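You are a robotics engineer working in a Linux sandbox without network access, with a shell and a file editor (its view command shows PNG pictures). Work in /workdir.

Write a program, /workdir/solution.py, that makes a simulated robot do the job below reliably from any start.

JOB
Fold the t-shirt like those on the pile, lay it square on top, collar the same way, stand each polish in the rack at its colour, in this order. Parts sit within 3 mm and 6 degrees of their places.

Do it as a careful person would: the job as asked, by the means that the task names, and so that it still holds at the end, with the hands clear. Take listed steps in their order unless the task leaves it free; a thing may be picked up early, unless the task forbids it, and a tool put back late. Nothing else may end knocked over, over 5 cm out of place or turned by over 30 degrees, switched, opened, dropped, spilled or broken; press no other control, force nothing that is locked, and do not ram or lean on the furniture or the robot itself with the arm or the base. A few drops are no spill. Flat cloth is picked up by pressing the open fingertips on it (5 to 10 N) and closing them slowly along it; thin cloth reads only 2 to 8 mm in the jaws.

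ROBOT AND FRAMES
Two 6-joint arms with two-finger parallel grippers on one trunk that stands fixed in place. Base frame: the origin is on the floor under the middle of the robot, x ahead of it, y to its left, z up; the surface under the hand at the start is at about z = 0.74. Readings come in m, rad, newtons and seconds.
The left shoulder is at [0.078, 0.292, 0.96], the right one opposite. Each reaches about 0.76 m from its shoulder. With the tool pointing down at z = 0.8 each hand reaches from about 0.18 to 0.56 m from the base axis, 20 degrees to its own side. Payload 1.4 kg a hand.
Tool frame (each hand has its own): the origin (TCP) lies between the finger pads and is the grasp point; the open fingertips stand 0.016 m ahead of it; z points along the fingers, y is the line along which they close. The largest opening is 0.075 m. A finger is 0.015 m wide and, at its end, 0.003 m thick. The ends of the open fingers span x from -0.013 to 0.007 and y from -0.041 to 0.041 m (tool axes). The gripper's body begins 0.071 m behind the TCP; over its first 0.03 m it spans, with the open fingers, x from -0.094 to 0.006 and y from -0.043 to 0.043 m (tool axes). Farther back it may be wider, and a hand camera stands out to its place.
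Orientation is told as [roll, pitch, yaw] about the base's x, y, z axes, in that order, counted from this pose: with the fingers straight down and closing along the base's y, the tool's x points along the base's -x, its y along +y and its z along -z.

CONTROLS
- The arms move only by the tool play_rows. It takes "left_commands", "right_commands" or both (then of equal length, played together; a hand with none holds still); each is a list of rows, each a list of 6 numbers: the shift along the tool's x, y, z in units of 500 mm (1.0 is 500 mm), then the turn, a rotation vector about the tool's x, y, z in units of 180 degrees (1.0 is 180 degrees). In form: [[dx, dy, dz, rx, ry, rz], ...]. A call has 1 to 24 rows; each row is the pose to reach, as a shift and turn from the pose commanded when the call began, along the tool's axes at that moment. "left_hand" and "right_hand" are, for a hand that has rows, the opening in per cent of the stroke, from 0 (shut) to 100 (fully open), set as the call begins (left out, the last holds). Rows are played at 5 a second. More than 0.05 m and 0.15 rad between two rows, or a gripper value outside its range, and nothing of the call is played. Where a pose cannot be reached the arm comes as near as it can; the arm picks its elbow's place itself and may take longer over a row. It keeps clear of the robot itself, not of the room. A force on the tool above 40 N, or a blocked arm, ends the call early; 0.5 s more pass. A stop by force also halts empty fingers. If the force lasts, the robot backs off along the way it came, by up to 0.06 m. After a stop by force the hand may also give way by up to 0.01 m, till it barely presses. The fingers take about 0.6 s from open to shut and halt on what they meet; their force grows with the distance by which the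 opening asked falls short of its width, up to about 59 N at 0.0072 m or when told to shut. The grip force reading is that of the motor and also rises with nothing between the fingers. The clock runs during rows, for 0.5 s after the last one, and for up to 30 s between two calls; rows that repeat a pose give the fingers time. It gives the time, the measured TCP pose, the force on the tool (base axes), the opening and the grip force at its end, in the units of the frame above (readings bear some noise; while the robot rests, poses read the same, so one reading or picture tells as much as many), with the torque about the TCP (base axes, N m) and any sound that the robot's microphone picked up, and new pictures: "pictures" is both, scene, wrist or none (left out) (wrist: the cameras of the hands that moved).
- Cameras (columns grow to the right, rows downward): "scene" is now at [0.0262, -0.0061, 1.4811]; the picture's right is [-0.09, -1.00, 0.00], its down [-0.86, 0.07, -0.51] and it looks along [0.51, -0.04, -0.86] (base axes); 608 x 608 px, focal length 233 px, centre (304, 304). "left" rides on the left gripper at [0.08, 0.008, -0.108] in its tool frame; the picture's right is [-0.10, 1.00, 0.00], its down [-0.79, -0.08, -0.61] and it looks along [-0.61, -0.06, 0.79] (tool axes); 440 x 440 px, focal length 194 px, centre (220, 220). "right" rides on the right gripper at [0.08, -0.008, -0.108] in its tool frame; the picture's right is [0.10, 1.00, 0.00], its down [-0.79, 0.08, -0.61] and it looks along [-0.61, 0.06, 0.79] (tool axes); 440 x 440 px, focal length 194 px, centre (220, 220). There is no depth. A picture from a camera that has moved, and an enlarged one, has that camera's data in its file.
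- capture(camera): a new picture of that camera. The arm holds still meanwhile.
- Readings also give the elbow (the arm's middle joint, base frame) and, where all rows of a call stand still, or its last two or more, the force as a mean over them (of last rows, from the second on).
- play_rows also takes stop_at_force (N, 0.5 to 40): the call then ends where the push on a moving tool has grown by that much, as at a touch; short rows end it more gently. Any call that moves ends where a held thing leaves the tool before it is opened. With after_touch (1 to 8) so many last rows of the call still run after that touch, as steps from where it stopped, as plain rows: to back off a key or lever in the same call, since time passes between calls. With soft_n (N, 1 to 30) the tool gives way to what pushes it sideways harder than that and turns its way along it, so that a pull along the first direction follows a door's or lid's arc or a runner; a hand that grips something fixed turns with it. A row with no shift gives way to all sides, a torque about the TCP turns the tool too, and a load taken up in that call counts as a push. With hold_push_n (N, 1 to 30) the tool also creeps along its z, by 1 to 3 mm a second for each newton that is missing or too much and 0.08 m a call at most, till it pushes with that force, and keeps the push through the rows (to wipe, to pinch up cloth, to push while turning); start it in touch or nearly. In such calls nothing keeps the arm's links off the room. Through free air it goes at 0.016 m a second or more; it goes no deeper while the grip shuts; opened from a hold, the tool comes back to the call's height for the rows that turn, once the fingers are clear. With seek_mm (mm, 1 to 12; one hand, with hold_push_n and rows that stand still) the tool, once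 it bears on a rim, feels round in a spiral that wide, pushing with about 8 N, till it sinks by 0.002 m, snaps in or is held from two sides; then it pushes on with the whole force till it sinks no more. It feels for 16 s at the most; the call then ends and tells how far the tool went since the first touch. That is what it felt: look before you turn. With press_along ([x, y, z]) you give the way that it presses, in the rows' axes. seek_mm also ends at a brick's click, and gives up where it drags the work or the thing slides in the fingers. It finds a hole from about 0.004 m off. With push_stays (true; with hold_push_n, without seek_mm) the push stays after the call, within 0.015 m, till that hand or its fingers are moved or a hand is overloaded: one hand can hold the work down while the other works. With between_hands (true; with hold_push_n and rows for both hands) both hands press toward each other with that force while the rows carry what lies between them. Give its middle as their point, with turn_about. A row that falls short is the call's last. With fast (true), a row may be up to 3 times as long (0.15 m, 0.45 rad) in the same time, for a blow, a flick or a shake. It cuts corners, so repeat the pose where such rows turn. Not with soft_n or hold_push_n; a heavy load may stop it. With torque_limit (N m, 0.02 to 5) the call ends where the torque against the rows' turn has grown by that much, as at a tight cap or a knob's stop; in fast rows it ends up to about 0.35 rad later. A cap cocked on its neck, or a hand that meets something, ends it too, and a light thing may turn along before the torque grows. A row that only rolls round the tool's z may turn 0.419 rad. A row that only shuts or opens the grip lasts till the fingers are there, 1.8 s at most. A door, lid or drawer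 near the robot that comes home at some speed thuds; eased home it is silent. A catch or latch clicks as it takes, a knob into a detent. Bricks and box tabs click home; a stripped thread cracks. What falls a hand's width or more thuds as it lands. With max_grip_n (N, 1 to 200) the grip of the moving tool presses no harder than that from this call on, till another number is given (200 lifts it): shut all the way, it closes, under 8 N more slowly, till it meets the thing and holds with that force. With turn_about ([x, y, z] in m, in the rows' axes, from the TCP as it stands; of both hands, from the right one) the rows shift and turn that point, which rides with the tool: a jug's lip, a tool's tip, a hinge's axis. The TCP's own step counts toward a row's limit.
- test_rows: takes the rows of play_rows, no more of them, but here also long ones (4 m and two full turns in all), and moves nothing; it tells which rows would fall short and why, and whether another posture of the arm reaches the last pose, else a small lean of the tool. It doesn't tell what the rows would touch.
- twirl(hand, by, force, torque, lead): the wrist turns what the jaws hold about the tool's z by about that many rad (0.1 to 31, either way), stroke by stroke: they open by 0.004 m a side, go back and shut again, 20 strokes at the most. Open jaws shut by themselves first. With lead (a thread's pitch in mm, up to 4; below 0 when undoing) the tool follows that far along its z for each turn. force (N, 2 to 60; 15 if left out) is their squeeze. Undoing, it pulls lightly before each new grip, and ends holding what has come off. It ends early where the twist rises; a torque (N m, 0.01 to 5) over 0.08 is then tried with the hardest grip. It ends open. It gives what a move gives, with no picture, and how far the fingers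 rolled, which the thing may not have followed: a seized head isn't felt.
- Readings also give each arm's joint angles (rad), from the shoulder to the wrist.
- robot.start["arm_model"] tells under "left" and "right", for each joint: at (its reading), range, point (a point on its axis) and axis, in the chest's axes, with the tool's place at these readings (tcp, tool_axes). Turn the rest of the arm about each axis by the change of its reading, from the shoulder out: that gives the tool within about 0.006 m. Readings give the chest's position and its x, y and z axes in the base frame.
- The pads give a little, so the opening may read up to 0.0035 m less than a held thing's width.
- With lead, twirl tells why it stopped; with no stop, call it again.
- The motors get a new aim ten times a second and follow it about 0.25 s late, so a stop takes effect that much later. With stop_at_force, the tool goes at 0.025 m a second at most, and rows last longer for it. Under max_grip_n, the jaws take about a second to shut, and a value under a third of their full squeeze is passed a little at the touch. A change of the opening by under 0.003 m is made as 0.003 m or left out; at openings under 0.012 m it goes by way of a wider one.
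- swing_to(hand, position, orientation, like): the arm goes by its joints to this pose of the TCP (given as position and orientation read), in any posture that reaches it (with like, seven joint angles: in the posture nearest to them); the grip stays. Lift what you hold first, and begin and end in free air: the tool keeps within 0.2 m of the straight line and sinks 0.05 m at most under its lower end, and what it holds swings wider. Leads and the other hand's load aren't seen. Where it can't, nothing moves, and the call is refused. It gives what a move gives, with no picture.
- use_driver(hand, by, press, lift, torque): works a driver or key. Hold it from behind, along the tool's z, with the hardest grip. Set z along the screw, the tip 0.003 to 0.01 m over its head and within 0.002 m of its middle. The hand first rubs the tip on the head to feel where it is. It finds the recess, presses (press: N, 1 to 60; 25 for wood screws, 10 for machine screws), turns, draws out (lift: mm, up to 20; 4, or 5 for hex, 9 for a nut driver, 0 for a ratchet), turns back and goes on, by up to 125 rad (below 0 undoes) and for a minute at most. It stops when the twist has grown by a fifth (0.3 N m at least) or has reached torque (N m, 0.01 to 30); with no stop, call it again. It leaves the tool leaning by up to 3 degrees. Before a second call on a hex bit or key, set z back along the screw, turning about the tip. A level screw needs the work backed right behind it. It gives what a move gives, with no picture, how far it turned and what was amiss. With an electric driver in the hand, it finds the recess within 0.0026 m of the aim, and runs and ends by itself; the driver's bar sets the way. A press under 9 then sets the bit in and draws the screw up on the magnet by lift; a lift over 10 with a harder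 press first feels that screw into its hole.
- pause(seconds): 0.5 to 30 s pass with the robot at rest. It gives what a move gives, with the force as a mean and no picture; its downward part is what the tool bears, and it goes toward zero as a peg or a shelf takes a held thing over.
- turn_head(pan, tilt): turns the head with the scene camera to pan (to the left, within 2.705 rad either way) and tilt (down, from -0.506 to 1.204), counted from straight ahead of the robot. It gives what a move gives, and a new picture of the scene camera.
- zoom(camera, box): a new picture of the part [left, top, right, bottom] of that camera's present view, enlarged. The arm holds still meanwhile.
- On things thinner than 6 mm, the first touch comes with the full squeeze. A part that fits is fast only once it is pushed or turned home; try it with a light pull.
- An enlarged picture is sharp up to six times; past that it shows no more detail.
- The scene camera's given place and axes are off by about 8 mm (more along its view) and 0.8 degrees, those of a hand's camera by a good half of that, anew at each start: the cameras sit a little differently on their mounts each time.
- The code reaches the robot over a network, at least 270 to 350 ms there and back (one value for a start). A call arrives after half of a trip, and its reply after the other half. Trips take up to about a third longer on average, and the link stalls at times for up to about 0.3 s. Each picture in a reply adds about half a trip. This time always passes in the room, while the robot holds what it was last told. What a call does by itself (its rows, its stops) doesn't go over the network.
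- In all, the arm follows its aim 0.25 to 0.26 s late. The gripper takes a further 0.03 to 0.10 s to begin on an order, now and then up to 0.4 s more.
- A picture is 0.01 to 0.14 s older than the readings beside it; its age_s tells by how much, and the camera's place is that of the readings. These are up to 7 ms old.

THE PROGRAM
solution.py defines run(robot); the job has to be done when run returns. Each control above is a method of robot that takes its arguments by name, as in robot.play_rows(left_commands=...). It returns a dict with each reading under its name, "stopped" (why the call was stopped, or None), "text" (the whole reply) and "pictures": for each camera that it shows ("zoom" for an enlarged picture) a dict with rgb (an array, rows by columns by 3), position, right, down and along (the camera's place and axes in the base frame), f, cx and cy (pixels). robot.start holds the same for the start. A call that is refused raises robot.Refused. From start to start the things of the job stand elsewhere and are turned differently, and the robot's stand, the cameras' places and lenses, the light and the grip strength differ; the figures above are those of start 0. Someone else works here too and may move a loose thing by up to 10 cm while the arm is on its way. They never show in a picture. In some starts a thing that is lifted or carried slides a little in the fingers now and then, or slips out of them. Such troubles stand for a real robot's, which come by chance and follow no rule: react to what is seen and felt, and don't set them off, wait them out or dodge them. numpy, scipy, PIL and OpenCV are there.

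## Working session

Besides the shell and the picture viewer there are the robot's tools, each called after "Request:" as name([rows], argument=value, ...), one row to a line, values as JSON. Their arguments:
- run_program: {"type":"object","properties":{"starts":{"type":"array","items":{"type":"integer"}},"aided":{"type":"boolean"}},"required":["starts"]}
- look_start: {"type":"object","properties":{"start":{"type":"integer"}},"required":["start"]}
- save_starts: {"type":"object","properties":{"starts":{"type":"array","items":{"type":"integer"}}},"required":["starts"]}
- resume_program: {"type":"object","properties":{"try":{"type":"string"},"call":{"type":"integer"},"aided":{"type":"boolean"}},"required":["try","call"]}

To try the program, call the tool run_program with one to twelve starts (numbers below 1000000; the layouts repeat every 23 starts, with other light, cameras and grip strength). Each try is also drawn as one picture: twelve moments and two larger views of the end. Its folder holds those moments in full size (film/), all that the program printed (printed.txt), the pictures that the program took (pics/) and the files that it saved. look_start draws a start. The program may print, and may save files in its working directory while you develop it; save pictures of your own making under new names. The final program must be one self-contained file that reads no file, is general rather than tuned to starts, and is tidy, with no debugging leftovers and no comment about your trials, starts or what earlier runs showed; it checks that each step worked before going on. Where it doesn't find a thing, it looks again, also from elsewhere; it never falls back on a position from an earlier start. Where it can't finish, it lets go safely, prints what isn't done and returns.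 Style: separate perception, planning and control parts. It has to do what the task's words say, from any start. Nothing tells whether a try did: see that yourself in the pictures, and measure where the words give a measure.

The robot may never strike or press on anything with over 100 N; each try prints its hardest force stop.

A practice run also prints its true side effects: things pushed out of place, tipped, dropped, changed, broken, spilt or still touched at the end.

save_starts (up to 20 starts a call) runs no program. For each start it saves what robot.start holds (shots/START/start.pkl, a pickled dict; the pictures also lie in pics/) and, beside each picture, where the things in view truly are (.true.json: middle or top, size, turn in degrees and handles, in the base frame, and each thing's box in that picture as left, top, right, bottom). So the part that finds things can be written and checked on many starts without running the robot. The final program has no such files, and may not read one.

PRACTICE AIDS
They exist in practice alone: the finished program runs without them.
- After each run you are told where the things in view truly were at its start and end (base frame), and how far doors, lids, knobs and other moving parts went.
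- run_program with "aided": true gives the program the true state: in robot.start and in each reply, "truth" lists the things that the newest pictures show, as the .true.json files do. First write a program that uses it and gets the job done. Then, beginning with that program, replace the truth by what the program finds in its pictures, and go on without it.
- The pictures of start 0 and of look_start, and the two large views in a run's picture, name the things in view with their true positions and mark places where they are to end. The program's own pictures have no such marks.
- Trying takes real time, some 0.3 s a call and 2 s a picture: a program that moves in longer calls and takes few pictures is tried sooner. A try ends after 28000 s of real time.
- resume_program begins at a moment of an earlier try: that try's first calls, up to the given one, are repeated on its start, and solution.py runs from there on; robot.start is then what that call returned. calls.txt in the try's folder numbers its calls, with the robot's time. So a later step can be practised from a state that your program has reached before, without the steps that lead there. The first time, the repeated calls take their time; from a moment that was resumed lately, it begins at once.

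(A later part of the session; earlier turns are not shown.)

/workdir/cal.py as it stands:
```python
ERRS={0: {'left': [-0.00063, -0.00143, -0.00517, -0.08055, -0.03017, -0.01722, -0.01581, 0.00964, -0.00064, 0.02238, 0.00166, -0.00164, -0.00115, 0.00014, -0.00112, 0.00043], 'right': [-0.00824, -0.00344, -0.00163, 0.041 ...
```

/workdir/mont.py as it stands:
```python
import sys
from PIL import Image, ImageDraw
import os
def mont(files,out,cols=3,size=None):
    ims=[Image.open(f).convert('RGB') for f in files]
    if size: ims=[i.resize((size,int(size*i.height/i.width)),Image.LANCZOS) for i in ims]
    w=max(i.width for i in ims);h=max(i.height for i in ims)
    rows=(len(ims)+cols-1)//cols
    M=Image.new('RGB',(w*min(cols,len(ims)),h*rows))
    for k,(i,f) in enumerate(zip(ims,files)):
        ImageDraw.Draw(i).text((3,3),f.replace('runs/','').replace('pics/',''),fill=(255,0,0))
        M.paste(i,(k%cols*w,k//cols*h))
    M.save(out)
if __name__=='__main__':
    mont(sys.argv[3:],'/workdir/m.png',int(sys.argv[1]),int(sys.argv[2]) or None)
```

Request:
run_program(starts=[3000,3001,3002,3003,3004,3005,3006,3007,3008,3009,3010,3011])

```text
start 3000: the program ran to its end; ended at 552 s after 250 calls; force stops 0; side effects: none; picture: runs/036_start3000/film.png
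truly, at the start (base frame, m): green t-shirt middle [0.524, -0.09, 0.742], its own corners (two of the hem, then the upper outer ends) [[0.264, 0.092, 0.742], [0.264, -0.272, 0.743], [0.651, -0.365, 0.743], [0.651, 0.184, 0.743]], the middle of its top edge [0.748, -0.09, 0.742], 100% lying open; party rack middle [0.652, 0.314, 0.75], turned -72.0 degrees; party polish middle [0.467, 0.113, 0.766], turned -75.0 degrees; party polish middle [0.435, 0.194, 0.766], turned 32.0 degrees; party polish middle [0.282, 0.239, 0.766], turned -25.0 degrees; party polish middle [0.524, 0.233, 0.766], turned -41.0 degrees; party polish middle [0.339, 0.287, 0.766], turned 15.0 degrees
truly, at the end (base frame, m): green t-shirt middle [0.443, -0.487, 0.795], its own corners (two of the hem, then the upper outer ends) [[0.557, -0.444, 0.783], [0.548, -0.485, 0.783], [0.445, -0.464, 0.783], [0.491, -0.511, 0.799]], the middle of its top edge [0.563, -0.489, 0.791], 27% lying open; party rack middle [0.637, 0.314, 0.75], turned -72.0 degrees; party polish middle [0.651, 0.371, 0.776], turned -45.0 degrees; party polish middle [0.666, 0.324, 0.776], turned 53.0 degrees; party polish middle [0.683, 0.277, 0.776], turned 52.0 degrees; party polish middle [0.61, 0.331, 0.776], turned -29.0 degrees; party polish middle [0.625, 0.284, 0.776], turned 16.0 degrees; folded green t-shirt middle [0.452, -0.484, 0.771], turned -84.0 degrees; folded green t-shirt middle [0.458, -0.484, 0.75], turned -87.0 degrees
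Done: getting ready.
Done: making room for the shirt.
Done: folding the shirt onto the pile.
Done: leaving the pile in its place.
Done: standing the polishes in the rack.

start 3001: the program ran to its end; ended at 771 s after 356 calls; force stops 0; side effects: none; picture: runs/036_start3001/film.png
truly, at the start (base frame, m): green t-shirt middle [0.474, -0.14, 0.742], its own corners (two of the hem, then the upper outer ends) [[0.214, 0.042, 0.742], [0.214, -0.322, 0.743], [0.601, -0.415, 0.743], [0.601, 0.134, 0.743]], the middle of its top edge [0.698, -0.14, 0.742], 100% lying open; party rack middle [0.578, 0.295, 0.75], turned -33.0 degrees; party polish middle [0.42, 0.113, 0.766], turned -82.0 degrees; party polish middle [0.444, 0.299, 0.766], turned -147.0 degrees; party polish middle [0.265, 0.218, 0.766], turned 102.0 degrees; party polish middle [0.353, 0.131, 0.766], turned -52.0 degrees; party polish middle [0.225, 0.142, 0.766], turned -95.0 degrees
truly, at the end (base frame, m): green t-shirt middle [0.478, -0.573, 0.795], its own corners (two of the hem, then the upper outer ends) [[0.553, -0.472, 0.783], [0.564, -0.527, 0.783], [0.473, -0.542, 0.782], [0.522, -0.589, 0.802]], the middle of its top edge [0.583, -0.512, 0.786], 28% lying open; party rack middle [0.568, 0.297, 0.75], turned -30.0 degrees; party polish middle [0.54, 0.349, 0.776], turned -48.0 degrees; party polish middle [0.583, 0.323, 0.776], turned -144.0 degrees; party polish middle [0.626, 0.298, 0.776], turned 176.0 degrees; party polish middle [0.536, 0.291, 0.776], turned -22.0 degrees; party polish middle [0.579, 0.266, 0.776], turned -14.0 degrees; folded green t-shirt middle [0.482, -0.57, 0.771], turned -56.0 degrees; folded green t-shirt middle [0.49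, -0.571, 0.75], turned -57.0 degrees
Done: getting ready.
Done: making room for the shirt.
Done: folding the shirt onto the pile.
Done: leaving the pile in its place.
Done: standing the polishes in the rack.

start 3002: the program ran to its end; ended at 582 s after 267 calls; force stops 0; side effects: none; picture: runs/036_start3002/film.png
truly, at the start (base frame, m): green t-shirt middle [0.474, -0.14, 0.742], its own corners (two of the hem, then the upper outer ends) [[0.214, 0.042, 0.742], [0.214, -0.322, 0.743], [0.601, -0.415, 0.743], [0.601, 0.134, 0.743]], the middle of its top edge [0.698, -0.14, 0.742], 100% lying open; party rack middle [0.578, 0.24, 0.75], turned -70.0 degrees; party polish middle [0.351, 0.175, 0.766], turned -170.0 degrees; party polish middle [0.365, 0.271, 0.766], turned -148.0 degrees; party polish middle [0.305, 0.34, 0.766], turned 134.0 degrees; party polish middle [0.303, 0.128, 0.766], turned 121.0 degrees; party polish middle [0.313, 0.225, 0.766], turned -105.0 degrees
truly, at the end (base frame, m): green t-shirt middle [0.405, -0.556, 0.793], its own corners (two of the hem, then the upper outer ends) [[0.522, -0.504, 0.783], [0.497, -0.569, 0.783], [0.402, -0.52, 0.783], [0.448, -0.582, 0.791]], the middle of its top edge [0.53, -0.567, 0.783], 30% lying open; party rack middle [0.565, 0.24, 0.75], turned -68.0 degrees; party polish middle [0.575, 0.298, 0.776], turned -148.0 degrees; party polish middle [0.594, 0.252, 0.776], turned -146.0 degrees; party polish middle [0.613, 0.206, 0.776], turned 80.0 degrees; party polish middle [0.537, 0.255, 0.776], turned 161.0 degrees; party polish middle [0.556, 0.209, 0.776], turned -98.0 degrees; folded green t-shirt middle [0.414, -0.558, 0.771], turned -90.0 degrees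; folded green t-shirt middle [0.416, -0.559, 0.75], turned -91.0 degrees
Done: getting ready.
Done: making room for the shirt.
Done: folding the shirt onto the pile.
Done: leaving the pile in its place.
Done: standing the polishes in the rack.

start 3003: the program ran to its end; ended at 514 s after 236 calls; force stops 0; side effects: none; picture: runs/036_start3003/film.png
truly, at the start (base frame, m): green t-shirt middle [0.524, -0.09, 0.742], its own corners (two of the hem, then the upper outer ends) [[0.264, 0.092, 0.742], [0.264, -0.272, 0.743], [0.651, -0.365, 0.743], [0.651, 0.184, 0.743]], the middle of its top edge [0.748, -0.09, 0.742], 100% lying open; party rack middle [0.623, 0.299, 0.75], turned -89.0 degrees; party polish middle [0.451, 0.164, 0.766], turned -11.0 degrees; party polish middle [0.374, 0.321, 0.766], turned -5.0 degrees; party polish middle [0.273, 0.249, 0.766], turned -89.0 degrees; party polish middle [0.504, 0.214, 0.766], turned -139.0 degrees; party polish middle [0.379, 0.194, 0.766], turned -70.0 degrees
truly, at the end (base frame, m): green t-shirt middle [0.434, -0.481, 0.795], its own corners (two of the hem, then the upper outer ends) [[0.544, -0.436, 0.786], [0.539, -0.492, 0.783], [0.438, -0.45, 0.782], [0.482, -0.508, 0.8]], the middle of its top edge [0.555, -0.494, 0.79], 28% lying open; party rack middle [0.611, 0.299, 0.75], turned -89.0 degrees; party polish middle [0.64, 0.349, 0.776], turned 13.0 degrees; party polish middle [0.642, 0.3, 0.776], turned -9.0 degrees; party polish middle [0.643, 0.25, 0.776], turned -16.0 degrees; party polish middle [0.59, 0.324, 0.776], turned -126.0 degrees; party polish middle [0.592, 0.274, 0.776], turned -54.0 degrees; folded green t-shirt middle [0.445, -0.486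, 0.771], turned -86.0 degrees; folded green t-shirt middle [0.448, -0.485, 0.75], turned -89.0 degrees
Done: getting ready.
Done: making room for the shirt.
Done: folding the shirt onto the pile.
Done: leaving the pile in its place.
Done: standing the polishes in the rack.

start 3004: the program ran to its end; ended at 629 s after 286 calls; force stops 0; side effects: none; picture: runs/036_start3004/film.png
truly, at the start (base frame, m): green t-shirt middle [0.524, -0.14, 0.742], its own corners (two of the hem, then the upper outer ends) [[0.264, 0.042, 0.742], [0.264, -0.322, 0.743], [0.651, -0.415, 0.743], [0.651, 0.134, 0.743]], the middle of its top edge [0.748, -0.14, 0.742], 100% lying open; party rack middle [0.691, 0.243, 0.75], turned 53.0 degrees; party polish middle [0.53, 0.161, 0.766], turned -1.0 degrees; party polish middle [0.564, 0.279, 0.766], turned 105.0 degrees; party polish middle [0.503, 0.3, 0.766], turned 22.0 degrees; party polish middle [0.465, 0.142, 0.766], turned -83.0 degrees; party polish middle [0.509, 0.206, 0.766], turned -62.0 degrees
truly, at the end (base frame, m): green t-shirt middle [0.503, -0.575, 0.793], its own corners (two of the hem, then the upper outer ends) [[0.625, -0.555, 0.783], [0.595, -0.627, 0.783], [0.518, -0.545, 0.782], [0.546, -0.596, 0.797]], the middle of its top edge [0.623, -0.605, 0.783], 29% lying open; party rack middle [0.672, 0.245, 0.75], turned 53.0 degrees; party polish middle [0.616, 0.224, 0.776], turned 18.0 degrees; party polish middle [0.646, 0.264, 0.776], turned 101.0 degrees; party polish middle [0.677, 0.304, 0.776], turned 10.0 degrees; party polish middle [0.674, 0.212, 0.776], turned -58.0 degrees; party polish middle [0.704, 0.252, 0.776], turned -37.0 degrees; folded green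 t-shirt middle [0.506, -0.561, 0.771], turned -101.0 degrees; folded green t-shirt middle [0.505, -0.569, 0.75], turned -103.0 degrees
Done: getting ready.
Done: making room for the shirt.
Done: folding the shirt onto the pile.
Done: leaving the pile in its place.
Done: standing the polishes in the rack.

start 3005: the program ran to its end; ended at 552 s after 250 calls; force stops 0; side effects: none; picture: runs/036_start3005/film.png
truly, at the start (base frame, m): green t-shirt middle [0.474, -0.14, 0.742], its own corners (two of the hem, then the upper outer ends) [[0.214, 0.042, 0.742], [0.214, -0.322, 0.743], [0.601, -0.415, 0.743], [0.601, 0.134, 0.743]], the middle of its top edge [0.698, -0.14, 0.742], 100% lying open; party rack middle [0.579, 0.227, 0.75], turned -97.0 degrees; party polish middle [0.422, 0.255, 0.766], turned 177.0 degrees; party polish middle [0.442, 0.306, 0.766], turned -138.0 degrees; party polish middle [0.339, 0.347, 0.766], turned -35.0 degrees; party polish middle [0.438, 0.191, 0.766], turned 56.0 degrees; party polish middle [0.345, 0.108, 0.766], turned -134.0 degrees
truly, at the end (base frame, m): green t-shirt middle [0.399, -0.536, 0.793], its own corners (two of the hem, then the upper outer ends) [[0.526, -0.52, 0.783], [0.495, -0.585, 0.783], [0.422, -0.505, 0.782], [0.416, -0.543, 0.797]], the middle of its top edge [0.514, -0.565, 0.789], 29% lying open; party rack middle [0.571, 0.229, 0.75], turned -97.0 degrees; party polish middle [0.607, 0.275, 0.776], turned 140.0 degrees; party polish middle [0.601, 0.225, 0.776], turned -148.0 degrees; party polish middle [0.595, 0.176, 0.776], turned -56.0 degrees; party polish middle [0.552, 0.256, 0.776], turned 68.0 degrees; party polish middle [0.546, 0.207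, 0.776], turned -109.0 degrees; folded green t-shirt middle [0.407, -0.538, 0.771], turned -102.0 degrees; folded green t-shirt middle [0.413, -0.544, 0.75], turned -105.0 degrees
Done: getting ready.
Done: making room for the shirt.
Done: folding the shirt onto the pile.
Done: leaving the pile in its place.
Done: standing the polishes in the rack.

start 3006: the program ran to its end; ended at 596 s after 270 calls; force stops 0; side effects: none; picture: runs/036_start3006/film.png
truly, at the start (base frame, m): green t-shirt middle [0.474, -0.14, 0.742], its own corners (two of the hem, then the upper outer ends) [[0.214, 0.042, 0.742], [0.214, -0.322, 0.743], [0.601, -0.415, 0.743], [0.601, 0.134, 0.743]], the middle of its top edge [0.698, -0.14, 0.742], 100% lying open; party rack middle [0.557, 0.229, 0.75], turned -89.0 degrees; party polish middle [0.344, 0.099, 0.766], turned -64.0 degrees; party polish middle [0.629, 0.341, 0.766], turned -146.0 degrees; party polish middle [0.326, 0.246, 0.766], turned -90.0 degrees; party polish middle [0.413, 0.127, 0.766], turned -31.0 degrees; party polish middle [0.425, 0.259, 0.766], turned 57.0 degrees
truly, at the end (base frame, m): green t-shirt middle [0.392, -0.521, 0.795], its own corners (two of the hem, then the upper outer ends) [[0.509, -0.509, 0.783], [0.488, -0.551, 0.783], [0.431, -0.509, 0.783], [0.404, -0.556, 0.801]], the middle of its top edge [0.508, -0.552, 0.785], 28% lying open; party rack middle [0.542, 0.23, 0.75], turned -90.0 degrees; party polish middle [0.573, 0.28, 0.776], turned -36.0 degrees; party polish middle [0.573, 0.23, 0.776], turned -157.0 degrees; party polish middle [0.574, 0.181, 0.776], turned -89.0 degrees; party polish middle [0.521, 0.256, 0.776], turned -10.0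 degrees; party polish middle [0.521, 0.206, 0.776], turned 52.0 degrees; folded green t-shirt middle [0.39, -0.525, 0.771], turned -103.0 degrees; folded green t-shirt middle [0.395, -0.531, 0.75], turned -105.0 degrees
Done: getting ready.
Done: making room for the shirt.
Done: folding the shirt onto the pile.
Done: leaving the pile in its place.
Done: standing the polishes in the rack.

start 3007: the program ran to its end; ended at 556 s after 261 calls; force stops 0; side effects: none; picture: runs/036_start3007/film.png
truly, at the start (base frame, m): green t-shirt middle [0.524, -0.14, 0.742], its own corners (two of the hem, then the upper outer ends) [[0.264, 0.042, 0.742], [0.264, -0.322, 0.743], [0.651, -0.415, 0.743], [0.651, 0.134, 0.743]], the middle of its top edge [0.748, -0.14, 0.742], 100% lying open; party rack middle [0.685, 0.256, 0.75], turned -33.0 degrees; party polish middle [0.505, 0.189, 0.766], turned -81.0 degrees; party polish middle [0.549, 0.368, 0.766], turned 97.0 degrees; party polish middle [0.469, 0.283, 0.766], turned 82.0 degrees; party polish middle [0.448, 0.129, 0.766], turned 153.0 degrees; party polish middle [0.482, 0.07, 0.766], turned -108.0 degrees
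truly, at the end (base frame, m): green t-shirt middle [0.478, -0.565, 0.796], its own corners (two of the hem, then the upper outer ends) [[0.595, -0.527, 0.783], [0.581, -0.613, 0.783], [0.478, -0.539, 0.782], [0.526, -0.58, 0.787]], the middle of its top edge [0.592, -0.58, 0.793], 27% lying open; party rack middle [0.669, 0.257, 0.75], turned -32.0 degrees; party polish middle [0.643, 0.31, 0.776], turned -66.0 degrees; party polish middle [0.686, 0.284, 0.776], turned 86.0 degrees; party polish middle [0.728, 0.257, 0.776], turned 81.0 degrees; party polish middle [0.637, 0.253, 0.776], turned 173.0 degrees; party polish middle [0.68, 0.226, 0.776], turned -85.0 degrees; folded green t-shirt middle [0.484, -0.57, 0.771], turned -89.0 degrees; folded green t-shirt middle [0.489, -0.568, 0.75], turned -88.0 degrees
Done: getting ready.
Done: making room for the shirt.
Done: folding the shirt onto the pile.
Done: leaving the pile in its place.
Done: standing the polishes in the rack.

start 3008: the program ran to its end; ended at 566 s after 262 calls; force stops 0; side effects: none; picture: runs/036_start3008/film.png
truly, at the start (base frame, m): green t-shirt middle [0.474, -0.14, 0.742], its own corners (two of the hem, then the upper outer ends) [[0.214, 0.042, 0.742], [0.214, -0.322, 0.743], [0.601, -0.415, 0.743], [0.601, 0.134, 0.743]], the middle of its top edge [0.698, -0.14, 0.742], 100% lying open; party rack middle [0.579, 0.25, 0.75], turned 78.0 degrees; party polish middle [0.429, 0.138, 0.766], turned -58.0 degrees; party polish middle [0.435, 0.305, 0.766], turned 103.0 degrees; party polish middle [0.476, 0.39, 0.766], turned -174.0 degrees; party polish middle [0.459, 0.222, 0.766], turned -100.0 degrees; party polish middle [0.346, 0.136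, 0.766], turned 132.0 degrees
truly, at the end (base frame, m): green t-shirt middle [0.412, -0.534, 0.796], its own corners (two of the hem, then the upper outer ends) [[0.532, -0.504, 0.783], [0.498, -0.533, 0.783], [0.416, -0.512, 0.782], [0.453, -0.539, 0.802]], the middle of its top edge [0.532, -0.546, 0.786], 27% lying open; party rack middle [0.567, 0.254, 0.75], turned 79.0 degrees; party polish middle [0.527, 0.211, 0.776], turned -46.0 degrees; party polish middle [0.537, 0.26, 0.776], turned 96.0 degrees; party polish middle [0.547, 0.309, 0.776], turned 173.0 degrees; party polish middle [0.583, 0.226, 0.776], turned -97.0 degrees; party polish middle [0.592, 0.275, 0.776], turned 157.0 degrees; folded green t-shirt middle [0.425, -0.536, 0.771], turned -89.0 degrees; folded green t-shirt middle [0.428, -0.536, 0.75], turned -90.0 degrees
Done: getting ready.
Done: making room for the shirt.
Done: folding the shirt onto the pile.
Done: leaving the pile in its place.
Done: standing the polishes in the rack.

start 3009: the program ran to its end; ended at 534 s after 243 calls; force stops 0; side effects: none; picture: runs/036_start3009/film.png
truly, at the start (base frame, m): green t-shirt middle [0.524, -0.14, 0.742], its own corners (two of the hem, then the upper outer ends) [[0.264, 0.042, 0.742], [0.264, -0.322, 0.743], [0.651, -0.415, 0.743], [0.651, 0.134, 0.743]], the middle of its top edge [0.748, -0.14, 0.742], 100% lying open; party rack middle [0.645, 0.303, 0.75], turned 45.0 degrees; party polish middle [0.511, 0.094, 0.766], turned -128.0 degrees; party polish middle [0.496, 0.308, 0.766], turned 140.0 degrees; party polish middle [0.506, 0.374, 0.766], turned 141.0 degrees; party polish middle [0.403, 0.178, 0.766], turned -70.0 degrees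; party polish middle [0.405, 0.322, 0.766], turned 109.0 degrees
truly, at the end (base frame, m): green t-shirt middle [0.447, -0.534, 0.794], its own corners (two of the hem, then the upper outer ends) [[0.552, -0.478, 0.783], [0.552, -0.53, 0.783], [0.444, -0.503, 0.782], [0.479, -0.529, 0.803]], the middle of its top edge [0.568, -0.529, 0.789], 28% lying open; party rack middle [0.627, 0.305, 0.75], turned 45.0 degrees; party polish middle [0.57, 0.291, 0.776], turned -94.0 degrees; party polish middle [0.605, 0.327, 0.776], turned 141.0 degrees; party polish middle [0.64, 0.362, 0.776], turned 134.0 degrees; party polish middle [0.624, 0.273, 0.776], turned -52.0 degrees; party polish middle [0.659, 0.308, 0.776], turned 106.0 degrees; folded green t-shirt middle [0.451, -0.539, 0.771], turned -81.0 degrees; folded green t-shirt middle [0.461, -0.536, 0.75], turned -85.0 degrees
Done: getting ready.
Done: making room for the shirt.
Done: folding the shirt onto the pile.
Done: leaving the pile in its place.
Done: standing the polishes in the rack.

start 3010: the program ran to its end; ended at 540 s after 242 calls; force stops 0; side effects: none; picture: runs/036_start3010/film.png
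truly, at the start (base frame, m): green t-shirt middle [0.474, -0.14, 0.742], its own corners (two of the hem, then the upper outer ends) [[0.214, 0.042, 0.742], [0.214, -0.322, 0.743], [0.601, -0.415, 0.743], [0.601, 0.134, 0.743]], the middle of its top edge [0.698, -0.14, 0.742], 100% lying open; party rack middle [0.663, 0.247, 0.75], turned -161.0 degrees; party polish middle [0.471, 0.17, 0.766], turned -73.0 degrees; party polish middle [0.527, 0.367, 0.766], turned 64.0 degrees; party polish middle [0.447, 0.334, 0.766], turned 60.0 degrees; party polish middle [0.36, 0.215, 0.766], turned 11.0 degrees; party polish middle [0.259, 0.102, 0.766], turned 85.0 degrees
truly, at the end (base frame, m): green t-shirt middle [0.393, -0.524, 0.795], its own corners (two of the hem, then the upper outer ends) [[0.506, -0.481, 0.785], [0.503, -0.557, 0.783], [0.408, -0.491, 0.782], [0.435, -0.559, 0.793]], the middle of its top edge [0.509, -0.528, 0.785], 27% lying open; party rack middle [0.65, 0.25, 0.75], turned -162.0 degrees; party polish middle [0.708, 0.236, 0.776], turned -31.0 degrees; party polish middle [0.66, 0.22, 0.776], turned 47.0 degrees; party polish middle [0.612, 0.205, 0.776], turned 45.0 degrees; party polish middle [0.667, 0.277, 0.776], turned 23.0 degrees; party polish middle [0.62, 0.262, 0.776], turned 135.0 degrees; folded green t-shirt middle [0.402, -0.536, 0.771], turned -90.0 degrees; folded green t-shirt middle [0.406, -0.533, 0.75], turned -90.0 degrees
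Done: getting ready.
Done: making room for the shirt.
Done: folding the shirt onto the pile.
Done: leaving the pile in its place.
Done: standing the polishes in the rack.

start 3011: the program ran to its end; ended at 808 s after 343 calls; force stops 6, the hardest at 40 N; side effects: tee pile was pushed out of place; picture: runs/036_start3011/film.png
truly, at the start (base frame, m): green t-shirt middle [0.474, -0.14, 0.742], its own corners (two of the hem, then the upper outer ends) [[0.214, 0.042, 0.742], [0.214, -0.322, 0.743], [0.601, -0.415, 0.743], [0.601, 0.134, 0.743]], the middle of its top edge [0.698, -0.14, 0.742], 100% lying open; party rack middle [0.672, 0.248, 0.75], turned -43.0 degrees; party polish middle [0.379, 0.143, 0.766], turned -12.0 degrees; party polish middle [0.506, 0.242, 0.766], turned -39.0 degrees; party polish middle [0.481, 0.439, 0.766], turned -82.0 degrees; party polish middle [0.308, 0.111, 0.766], turned -116.0 degrees; party polish middle [0.492, 0.308, 0.766], turned 20.0 degrees
truly, at the end (base frame, m): green t-shirt middle [0.33, -0.453, 0.795], its own corners (two of the hem, then the upper outer ends) [[0.41, -0.366, 0.783], [0.421, -0.419, 0.783], [0.346, -0.413, 0.782], [0.382, -0.464, 0.802]], the middle of its top edge [0.439, -0.401, 0.785], 28% lying open; party rack middle [0.657, 0.251, 0.75], turned -43.0 degrees; party polish middle [0.64, 0.307, 0.776], turned 14.0 degrees; party polish middle [0.677, 0.274, 0.776], turned -35.0 degrees; party polish middle [0.715, 0.24, 0.776], turned -106.0 degrees; party polish middle [0.624, 0.252, 0.776], turned -75.0 degrees; party polish middle [0.661, 0.218, 0.776], turned 12.0 degrees; folded green t-shirt middle [0.34, -0.456, 0.771], turned -57.0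 degrees; folded green t-shirt middle [0.343, -0.455, 0.75], turned -61.0 degrees
Done: getting ready.
Done: making room for the shirt.
Done: folding the shirt onto the pile.
Not done: leaving the pile in its place (the pile did not get back to its place).
Done: standing the polishes in the rack.
```

```bash
cd /workdir; cp solution.py sol036.py; cp -r src src_036; for s in $(seq 3000 3011); do echo $s $(grep "^GRIP\|^LAYERS\|^NEAT" runs/036_start$s/log.txt | tail -3 | sed "s/np.float64//g; s/'left'://g; s/'right'://g" | cut -c1-70); done; python3 mont.py 4 400 $(for s in $(seq 3000 3011); do echo runs/036_start$s/d_end.png; done)
```

```text
3000 GRIP 0.108 { (0.08), -0.1} LAYERS { 4.08, 4.55} NEAT [-7. -0.] -3.4 [ 2. 12.]
3001 GRIP 0.104 { (0.08), -0.1} LAYERS { 3.63, 3.69} NEAT [1. 2.] -0.9 [ 4. 10.]
3002 GRIP 0.104 { (0.08), -0.1} LAYERS { 3.54, 3.69} NEAT [ 4. -2.] -2.8 [11. 15.]
3003 GRIP 0.102 { (0.08), -0.1} LAYERS { 3.46, 3.93} NEAT [-7. -1.] -4.3 [13. 6.]
3004 GRIP 0.099 { (0.08), -0.1} LAYERS { 3.34, 3.91} NEAT [-1. -0.] -0.7 [ 1. 19.]
3005 GRIP 0.109 { (0.08), -0.1} LAYERS { 3.53, 4.45} NEAT [-5. 3.] -0.1 [ 5. 10.]
3006 GRIP 0.096 { (0.08), -0.1} LAYERS { 3.55, 3.55} NEAT [5. 2.] 3.1 [-1. 6.]
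3007 GRIP 0.103 { (0.08), -0.1} LAYERS { 4.53, 3.55} NEAT [-3. 5.] -1.3 [ 1. 15.]
3008 GRIP 0.104 { (0.08), -0.1} LAYERS { 3.57, 3.93} NEAT [-2. 6.] -1.8 [10. 6.]
3009 GRIP 0.106 { (0.08), -0.1} LAYERS { 3.36, 3.87} NEAT [-3. 3.] -2.8 [ 7. 10.]
3010 GRIP 0.092 { (0.07770389495611604), -0.1} LAYERS { 4.86, 3.74} NEAT [-4. 6.] 0.4 [ 4. 10.]
3011 GRIP 0.104 { (0.08), -0.1} LAYERS { 3.43, 3.0} NEAT [11. -1.] 0.7 [3. 7.]
```

View /workdir/m.png

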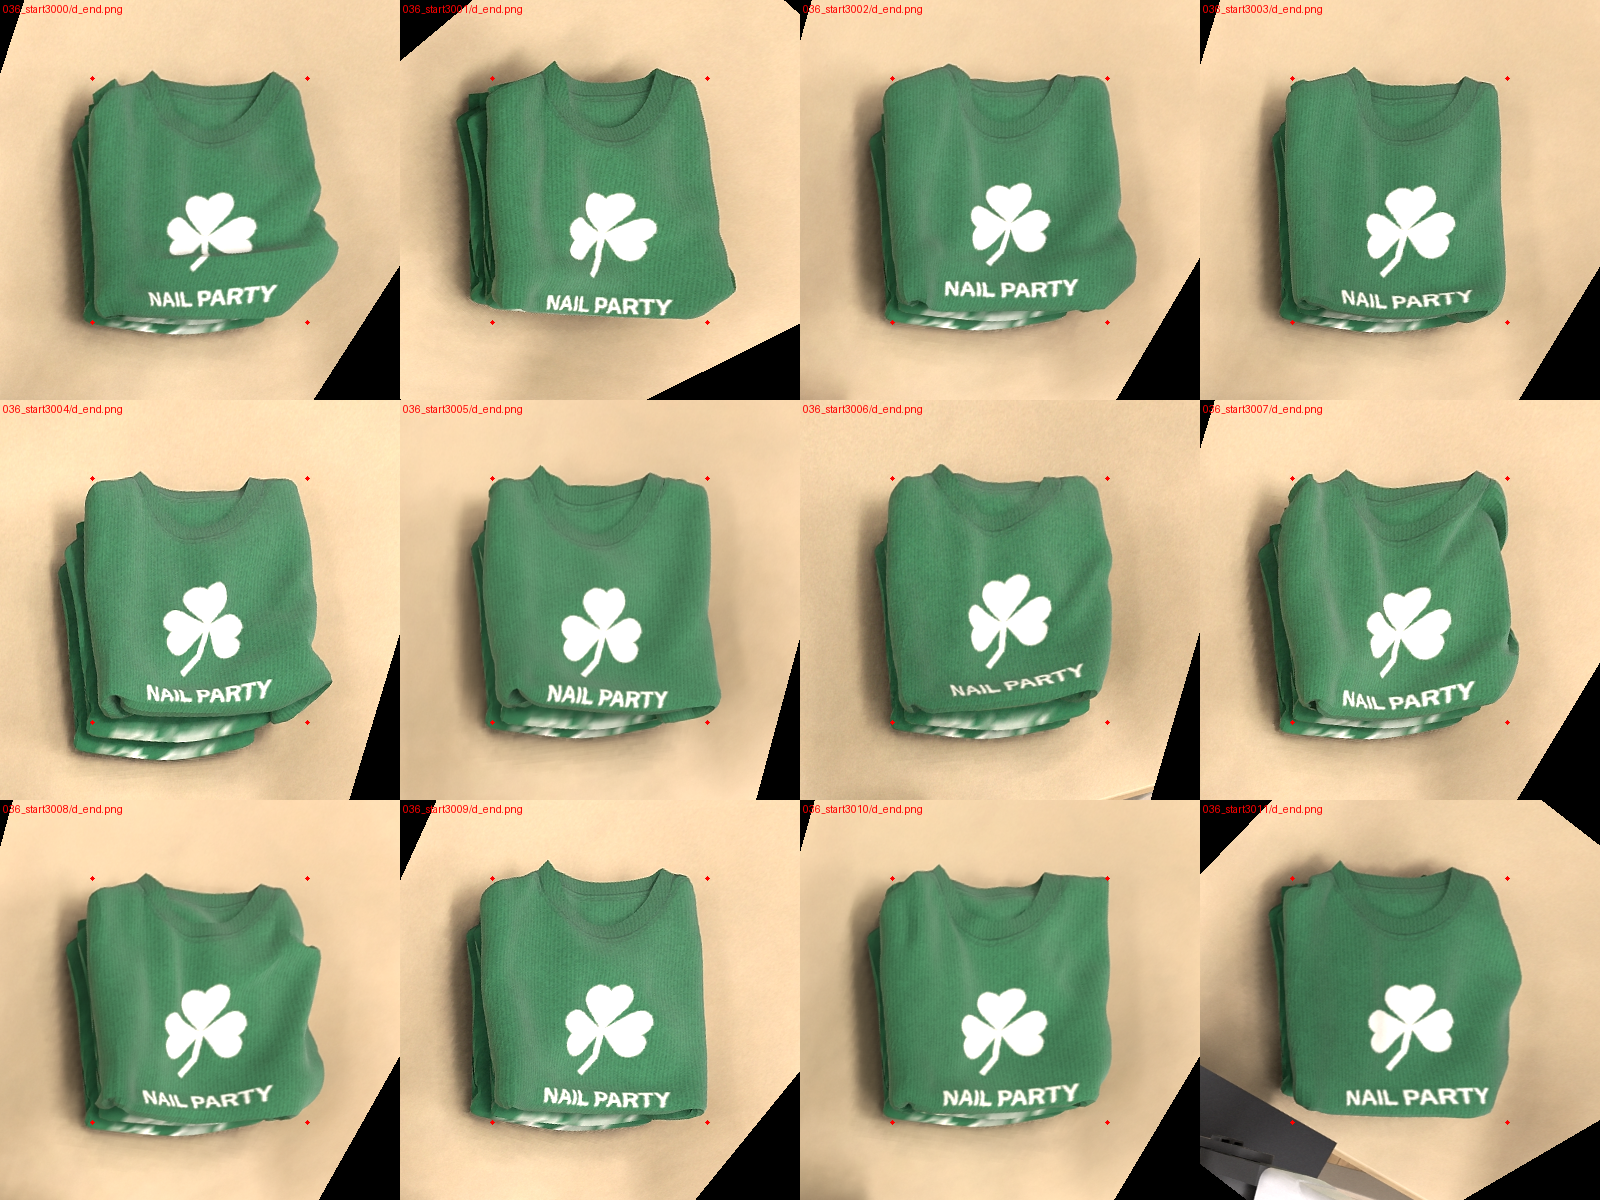

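```bash
cd /workdir; awk '/^NEAT/{f=1} f' runs/036_start3011/log.txt | grep -v "^SHORT" | awk '/^SURVEY/{exit} 1' | cut -c1-210 | head -90; grep "^PILE\|^SEARCH" runs/036_start3011/log.txt | head -2
```

```text
NEAT [11. -1.] 0.7 [3. 7.]
PLAN inf 0.506 0.582 9 180.0 9 0.02 [ 0.343  -0.4654 18.5982]
 364.7 go:1297 r13 p [ 0.446 -0.202  0.767] err [2 2 2] rot [0 0 0] F [0 0 1] gap 74.8 0 
 366.2 push:1569 r3 p [ 0.446 -0.203  0.75 ] err [2 1 2] rot [0 0 0] F [-5 -1  1] gap 74.8 0 
 367.7 shove:1328 r3 p [ 0.44  -0.232  0.746] err [ 0  5 -2] rot [1 0 0] F [ 5  4 -2] gap 74.8 0 
 369.8 shove:1328 r6 p [ 0.474 -0.282  0.75 ] err [4 7 2] rot [ 1 -1  1] F [-5  0  1] gap 74.8 0 
 371.9 shove:1328 r6 p [ 0.494 -0.34   0.751] err [11  8  5] rot [ 1 -2  1] F [-7  1  2] gap 74.8 1 
 373.9 shove:1328 r6 p [ 0.49  -0.405  0.748] err [13  3  5] rot [ 0 -3  1] F [4 1 2] gap 74.8 0 
 375.6 shove:1328 r4 p [ 0.475 -0.444  0.746] err [12  2  3] rot [ 0 -2  1] F [-8  3  1] gap 74.8 0 
 376.8 shove:1337 r1 p [ 0.473 -0.45   0.746] err [12  2  3] rot [ 0 -2  0] F [4 1 0] gap 74.8 0 
 378.4 push:1573 r3 p [ 0.495 -0.436  0.754] err [ 0 -1  0] rot [0 0 0] F [ 8 -1 -1] gap 74.8 0 
REACHED 11 11
 380.6 go:1297 r6 p [ 0.494 -0.436  0.864] err [-2 -1 -6] rot [1 1 0] F [-2  0 -2] gap 74.8 0 
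 383.5 go:1297 r10 p [ 0.351 -0.42   0.933] err [ 0  0 -1] rot [ 0  0 -1] F [ 3 -1  0] gap 74.8 0 
 384.5 view_pile:1551 r1 p [ 0.351 -0.42   0.933] err [ 0  0 -1] rot [ 0  0 -1] F [2 0 0] gap 74.8 0 
   rel 
PILE F(0.3269,-0.4622,29.8) expected F(0.3430,-0.4654,18.6) 0.9961592555046082
PLAN 0.356 0.329 0.421 9 -3.0 3 0.022 [ 0.343  -0.454  24.2467]
 391.1 go:1297 r24 p [ 0.203 -0.484  0.869] err [ 0  0 -1] rot [0 0 0] F [ 1 -2  0] gap 74.8 0 
 394.9 go:1297 r14 p [ 0.174 -0.516  0.767] err [0 0 1] rot [0 0 1] F [-1  0  3] gap 74.8 0 
 396.4 push:1569 r3 p [ 0.174 -0.517  0.749] err [ 1 -2  1] rot [0 0 0] F [-2 -1  4] gap 74.8 0 
 399.9 shove:1328 r3 p [ 0.193 -0.512  0.749] err [-11 -12   1] rot [-1  1 -1] F [ 0 -1  0] gap 74.8 0 
 401.2 push:1573 r2 p [ 0.174 -0.515  0.754] err [ 0  1 -1] rot [0 0 0] F [2 0 2] gap 74.8 0 
REACHED 0 2
 403.3 go:1297 r6 p [ 0.173 -0.513  0.867] err [ 0  2 -3] rot [0 0 0] F [ 2  1 -2] gap 74.8 0 
 409.0 go:1297 r24 p [ 0.276 -0.449  0.914] err [-1  2 -1] rot [0 0 0] F [-6  2 -2] gap 74.8 0 
 411.5 go:1297 r8 p [ 0.337 -0.421  0.934] err [-1  0  0] rot [ 0  0 -1] F [-3  0  0] gap 74.8 0 
 412.5 view_pile:1551 r1 p [ 0.337 -0.421  0.934] err [-1  0  0] rot [ 0  0 -1] F [-2  0  0] gap 74.8 0 
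   rel 
PILE F(0.3272,-0.4622,30.1) expected F(0.3269,-0.4622,29.8) 0.9974972009658813
PLAN 0.357 0.333 0.417 9 -3.0 4 0.022 [ 0.3419 -0.4542 24.5789]
 419.1 go:1297 r24 p [ 0.202 -0.481  0.87 ] err [-1  1  0] rot [0 0 0] F [ 2 -3  0] gap 74.8 0 
 422.8 go:1297 r14 p [ 0.173 -0.516  0.769] err [-1  0  2] rot [0 0 0] F [-1  3  2] gap 74.8 0 
 424.3 push:1569 r3 p [ 0.174 -0.516  0.75 ] err [0 0 1] rot [0 0 0] F [0 0 2] gap 74.8 0 
 427.5 shove:1328 r3 p [ 0.178 -0.516  0.749] err [-28 -15   1] rot [-1  1  0] F [0 0 0] gap 74.8 0 
 428.5 push:1573 r1 p [ 0.174 -0.513  0.753] err [ 0  3 -2] rot [0 0 0] F [ 1  0 -2] gap 74.8 0 
REACHED 0 2
 430.6 go:1297 r6 p [ 0.175 -0.515  0.868] err [ 2  1 -2] rot [0 0 0] F [ 1  0 -2] gap 74.8 0 
 436.4 go:1297 r24 p [ 0.277 -0.451  0.914] err [0 0 0] rot [0 0 0] F [0 0 0] gap 74.8 0 
 438.9 go:1297 r8 p [ 0.338 -0.421  0.934] err [0 0 0] rot [ 0  0 -1] F [-3  0 -2] gap 74.8 0 
 439.9 view_pile:1551 r1 p [ 0.338 -0.421  0.934] err [0 0 0] rot [ 0  0 -1] F [-2  0 -2] gap 74.8 0 
   rel 
PILE F(0.3270,-0.4622,30.0) expected F(0.3272,-0.4622,30.1) 0.9973881244659424
PLAN 0.357 0.332 0.418 9 -3.0 3 0.022 [ 0.3436 -0.4536 24.2934]
 446.4 go:1297 r24 p [ 0.201 -0.483  0.871] err [-1  0  1] rot [0 0 0] F [ 2 -4  1] gap 74.8 0 
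 450.2 go:1297 r14 p [ 0.173 -0.517  0.767] err [-1 -1  1] rot [0 0 0] F [0 1 2] gap 74.8 0 
 451.7 push:1569 r3 p [ 0.173 -0.516  0.75 ] err [-1 -1  1] rot [0 0 0] F [0 0 3] gap 74.8 0 
 454.9 shove:1328 r3 p [ 0.18  -0.514  0.749] err [-25 -14   1] rot [-1  1  0] F [0 0 1] gap 74.8 0 
 456.0 push:1573 r1 p [ 0.174 -0.513  0.753] err [ 0  2 -2] rot [0 0 0] F [2 0 0] gap 74.8 0 
REACHED 0 2
 458.1 go:1297 r6 p [ 0.173 -0.514  0.868] err [ 0  1 -2] rot [0 0 0] F [ 2 -3 -2] gap 74.8 0 
 463.8 go:1297 r24 p [ 0.277 -0.451  0.914] err [0 1 0] rot [ 0  0 -1] F [-7  2 -2] gap 74.8 0 
 466.3 go:1297 r8 p [ 0.338 -0.421  0.933] err [-1  0 -1] rot [0 0 0] F [-3  0 -2] gap 74.8 0 
 467.4 view_pile:1551 r1 p [ 0.338 -0.421  0.933] err [-1  0 -1] rot [0 0 0] F [ 0  0 -1] gap 74.8 0 
   rel 
PILE F(0.3270,-0.4621,30.0) expected F(0.3270,-0.4622,30.0) 0.997529149055481
PLAN 0.357 0.331 0.426 9 -3.0 4 0.022 [ 0.3439 -0.4532 23.8473]
 473.8 go:1297 r24 p [ 0.202 -0.483  0.87 ] err [0 0 0] rot [0 0 1] F [ 1 -3 -1] gap 74.8 0 
 477.5 go:1297 r14 p [ 0.173 -0.517  0.769] err [-1 -1  2] rot [0 0 0] F [0 0 1] gap 74.8 0 
 478.9 push:1569 r3 p [ 0.173 -0.517  0.749] err [-1 -1  1] rot [0 0 0] F [-1  0  2] gap 74.8 0 
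 480.4 shove:1328 r3 p [ 0.2   -0.504  0.749] err [-3 -3  1] rot [-1  1  0] F [-2 -3  1] gap 74.8 0 
 481.8 shove:1328 r2 p [ 0.215 -0.49   0.749] err [ -2 -12   3] rot [-2  0  0] F [-3 -8  0] gap 74.8 0 
 482.9 shove:1337 r1 p [ 0.215 -0.489  0.749] err [ -8 -20   5] rot [-4  2  0] F [-8 -9  8] gap 74.5 0 
 484.4 push:1573 r3 p [ 0.188 -0.496  0.755] err [ 2 -6  1] rot [-1 -1 -1] F [ 2  0 -2] gap 74.8 0 
REACHED 2 2
 486.5 go:1297 r6 p [ 0.186 -0.489  0.868] err [ 0  1 -2] rot [0 0 0] F [ 1  0 -1] gap 74.8 0 
 492.2 go:1297 r24 p [ 0.269 -0.443  0.909] err [-2 -1  0] rot [0 0 0] F [ 2 -2  1] gap 74.8 0 
 495.1 go:1297 r10 p [ 0.349 -0.41   0.934] err [-2 -1  0] rot [ 0  0 -1] F [-2  0 -2] gap 74.8 0 
 496.2 view_pile:1551 r1 p [ 0.349 -0.41   0.934] err [-2 -1  0] rot [ 0  0 -1] F [-2  0  0] gap 74.8 0 
   rel 
PILE F(0.3290,-0.4624,29.4) expected F(0.3439,-0.4532,23.8) 0.9955828785896301
PLAN 0.349 0.332 0.411 9 -3.0 3 0.022 [ 0.3417 -0.4559 24.906 ]
 502.7 go:1297 r24 p [ 0.206 -0.479  0.872] err [-2 -1  0] rot [0 0 0] F [ 3 -4  1] gap 74.8 0 
 506.6 go:1297 r15 p [ 0.172 -0.516  0.768] err [-3 -2  2] rot [0 0 0] F [0 0 2] gap 74.8 0 
 508.1 push:1569 r3 p [ 0.171 -0.516  0.75 ] err [-4 -2  2] rot [0 0 0] F [1 0 2] gap 74.8 0 
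 509.6 shove:1328 r3 p [ 0.2   -0.502  0.749] err [-5 -3  1] rot [-1  0  0] F [ 0 -3 -2] gap 74.8 0 
 510.9 shove:1328 r2 p [ 0.212 -0.49   0.749] err [-3 -7  2] rot [-1  0  0] F [-2 -3  0] gap 74.8 0 
 512.1 shove:1337 r1 p [ 0.212 -0.489  0.748] err [ -8 -13   3] rot [-2  1  0] F [-5 -4  9] gap 74.8 0 
 513.5 push:1573 r3 p [ 0.184 -0.494  0.756] err [0 2 1] rot [0 0 0] F [ 2  0 -2] gap 74.8 0 
REACHED 2 2
 515.6 go:1297 r6 p [ 0.183 -0.494  0.868] err [-2  1 -2] rot [0 0 0] F [ 1 -1 -2] gap 74.8 0 
 521.3 go:1297 r24 p [ 0.275 -0.446  0.911] err [-1 -1 -1] rot [0 0 0] F [-7  2 -2] gap 74.8 0 
 524.0 go:1297 r9 p [ 0.348 -0.413  0.933] err [-2 -1 -1] rot [ 0  0 -1] F [ 1 -1  0] gap 74.8 0 
 525.1 view_pile:1551 r1 p [ 0.348 -0.413  0.933] err [-2  0 -1] rot [ 0  0 -1] F [-1  0 -1] gap 74.8 0 
   rel 
PILE F(0.3292,-0.4624,29.4) expected F(0.3417,-0.4559,24.9) 0.9959625005722046
PLAN 0.349 0.333 0.442 9 -3.0 4 0.022 [ 0.3416 -0.4559 24.9375]
 531.5 go:1297 r24 p [ 0.206 -0.479  0.872] err [-2  0  0] rot [0 0 1] F [ 0 -2  0] gap 74.8 0 
 535.4 go:1297 r15 p [ 0.173 -0.516  0.768] err [-2 -2  1] rot [0 0 1] F [0 2 1] gap 74.8 0 
 536.9 push:1569 r3 p [ 0.174 -0.516  0.749] err [-2 -2  1] rot [0 0 1] F [-2  0  3] gap 74.8 0 
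SEARCH F(0.3510,-0.5049,-1.4) 0.9703409671783447
PILE F(0.3569,-0.5066,-0.8) expected F(0.3510,-0.5049,-1.4) 0.9861212372779846
```

View /workdir/runs/036_start3011/film.png

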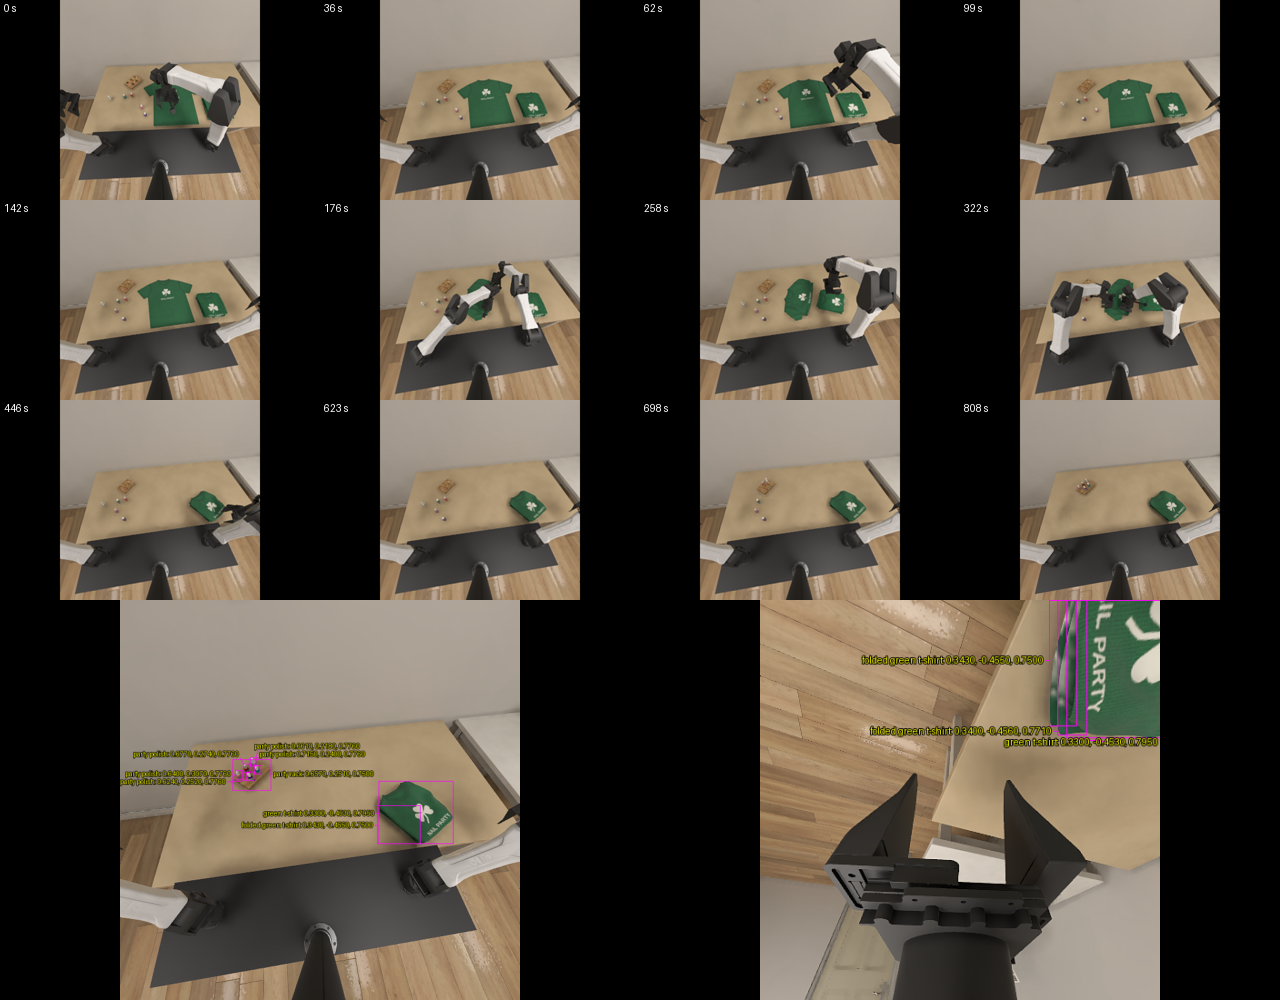

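```bash
cd /workdir; grep -n "pause" -B1 -A1 runs/036_start3011/calls.txt | cut -c1-250 | head -30; ls runs/036_start3011/film; grep -h "^CAL" runs/036_start3011/log.txt; grep -n "SHORT" runs/036_start3011/log.txt | tail -22 | tr '\n' ' '; echo; grep -n "pause" -B1 runs/034_start19/calls.txt; awk '/^NEAT/{f=1} f' runs/034_start19/log.txt | grep -B6 "REACHED 0" | cut -c1-140
```

```text
167-167 398.0 s play_rows
168:168 399.9 s pause
169-169 401.2 s play_rows
--
177-177 425.6 s play_rows
178:178 427.5 s pause
179-179 428.5 s play_rows
--
187-187 453.1 s play_rows
188:188 454.9 s pause
189-189 456.0 s play_rows
--
219-219 538.5 s play_rows
220:220 540.4 s pause
221-221 541.7 s play_rows
--
229-229 566.5 s play_rows
230:230 568.4 s pause
231-231 569.6 s play_rows
--
239-239 594.4 s play_rows
240:240 596.3 s pause
241-241 597.4 s play_rows
00_0s.png
01_36s.png
02_62s.png
03_99s.png
04_142s.png
05_176s.png
06_258s.png
07_322s.png
08_446s.png
09_623s.png
10_698s.png
11_808s.png
CAL left 0.8304378040305768 [ 0.  -0.   0.2  2.6  2.1 -2.3] [ 5. -2. -4. 19. -4.  4. -1. -5. -5. -2.]
CAL right 0.8210598761183757 [ 0.2  0.1  0.2  4.3  0.3 -4.8] [22. -0.  2. 21.  1. -2. -3.  3. -6. -0.]
118:SHORT [-3.1 15.3 -4.1] -0.5 120:SHORT [-2.9 16.8 -2.4] -3.0 122:SHORT [-9.3 20.3 -1.1] -4.4 124:SHORT [-11.5  20.5  -1.1] -5.1 138:SHORT [ 1.8  4.3 -2.5] 1.2 140:SHORT [ 4.1  5.1 -1.8] -0.3 142:SHORT [ 3.2  7.4 -0.7] -1.4 144:SHORT [4.2 9.2 0.1] -1.8 146:SHORT [2.4 7.2 0.3] -1.7 161:SHORT [ 0.4  7.5 -0.4] 0.9 163:SHORT [-1.1  7.1 -2.2] 0.7 176:SHORT [-1.  -1.6  1.4] 0.4 178:SHORT [-1.7 -4.8  0.7] 1.2 229:SHORT [ 0.4 -4.6  0.9] 1.1 231:SHORT [-3.7 -6.7 -3.6] 1.7 233:SHORT [-10.8  -7.9  -3.8] -0.5 235:SHORT [-12.3  -3.3  -1.4] -2.8 237:SHORT [-11.4  -1.8   1.1] -3.6 290:SHORT [ 2.9  3.  -2.1] 1.6 292:SHORT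 [ 2.  11.5 -2.5] 0.3 307:SHORT [ 4.6  2.9 -2.2] 1.6 309:SHORT [ 3.1  6.8 -1.9] 0.3 
141-141 337.8 s play_rows
142:142 339.6 s pause
```

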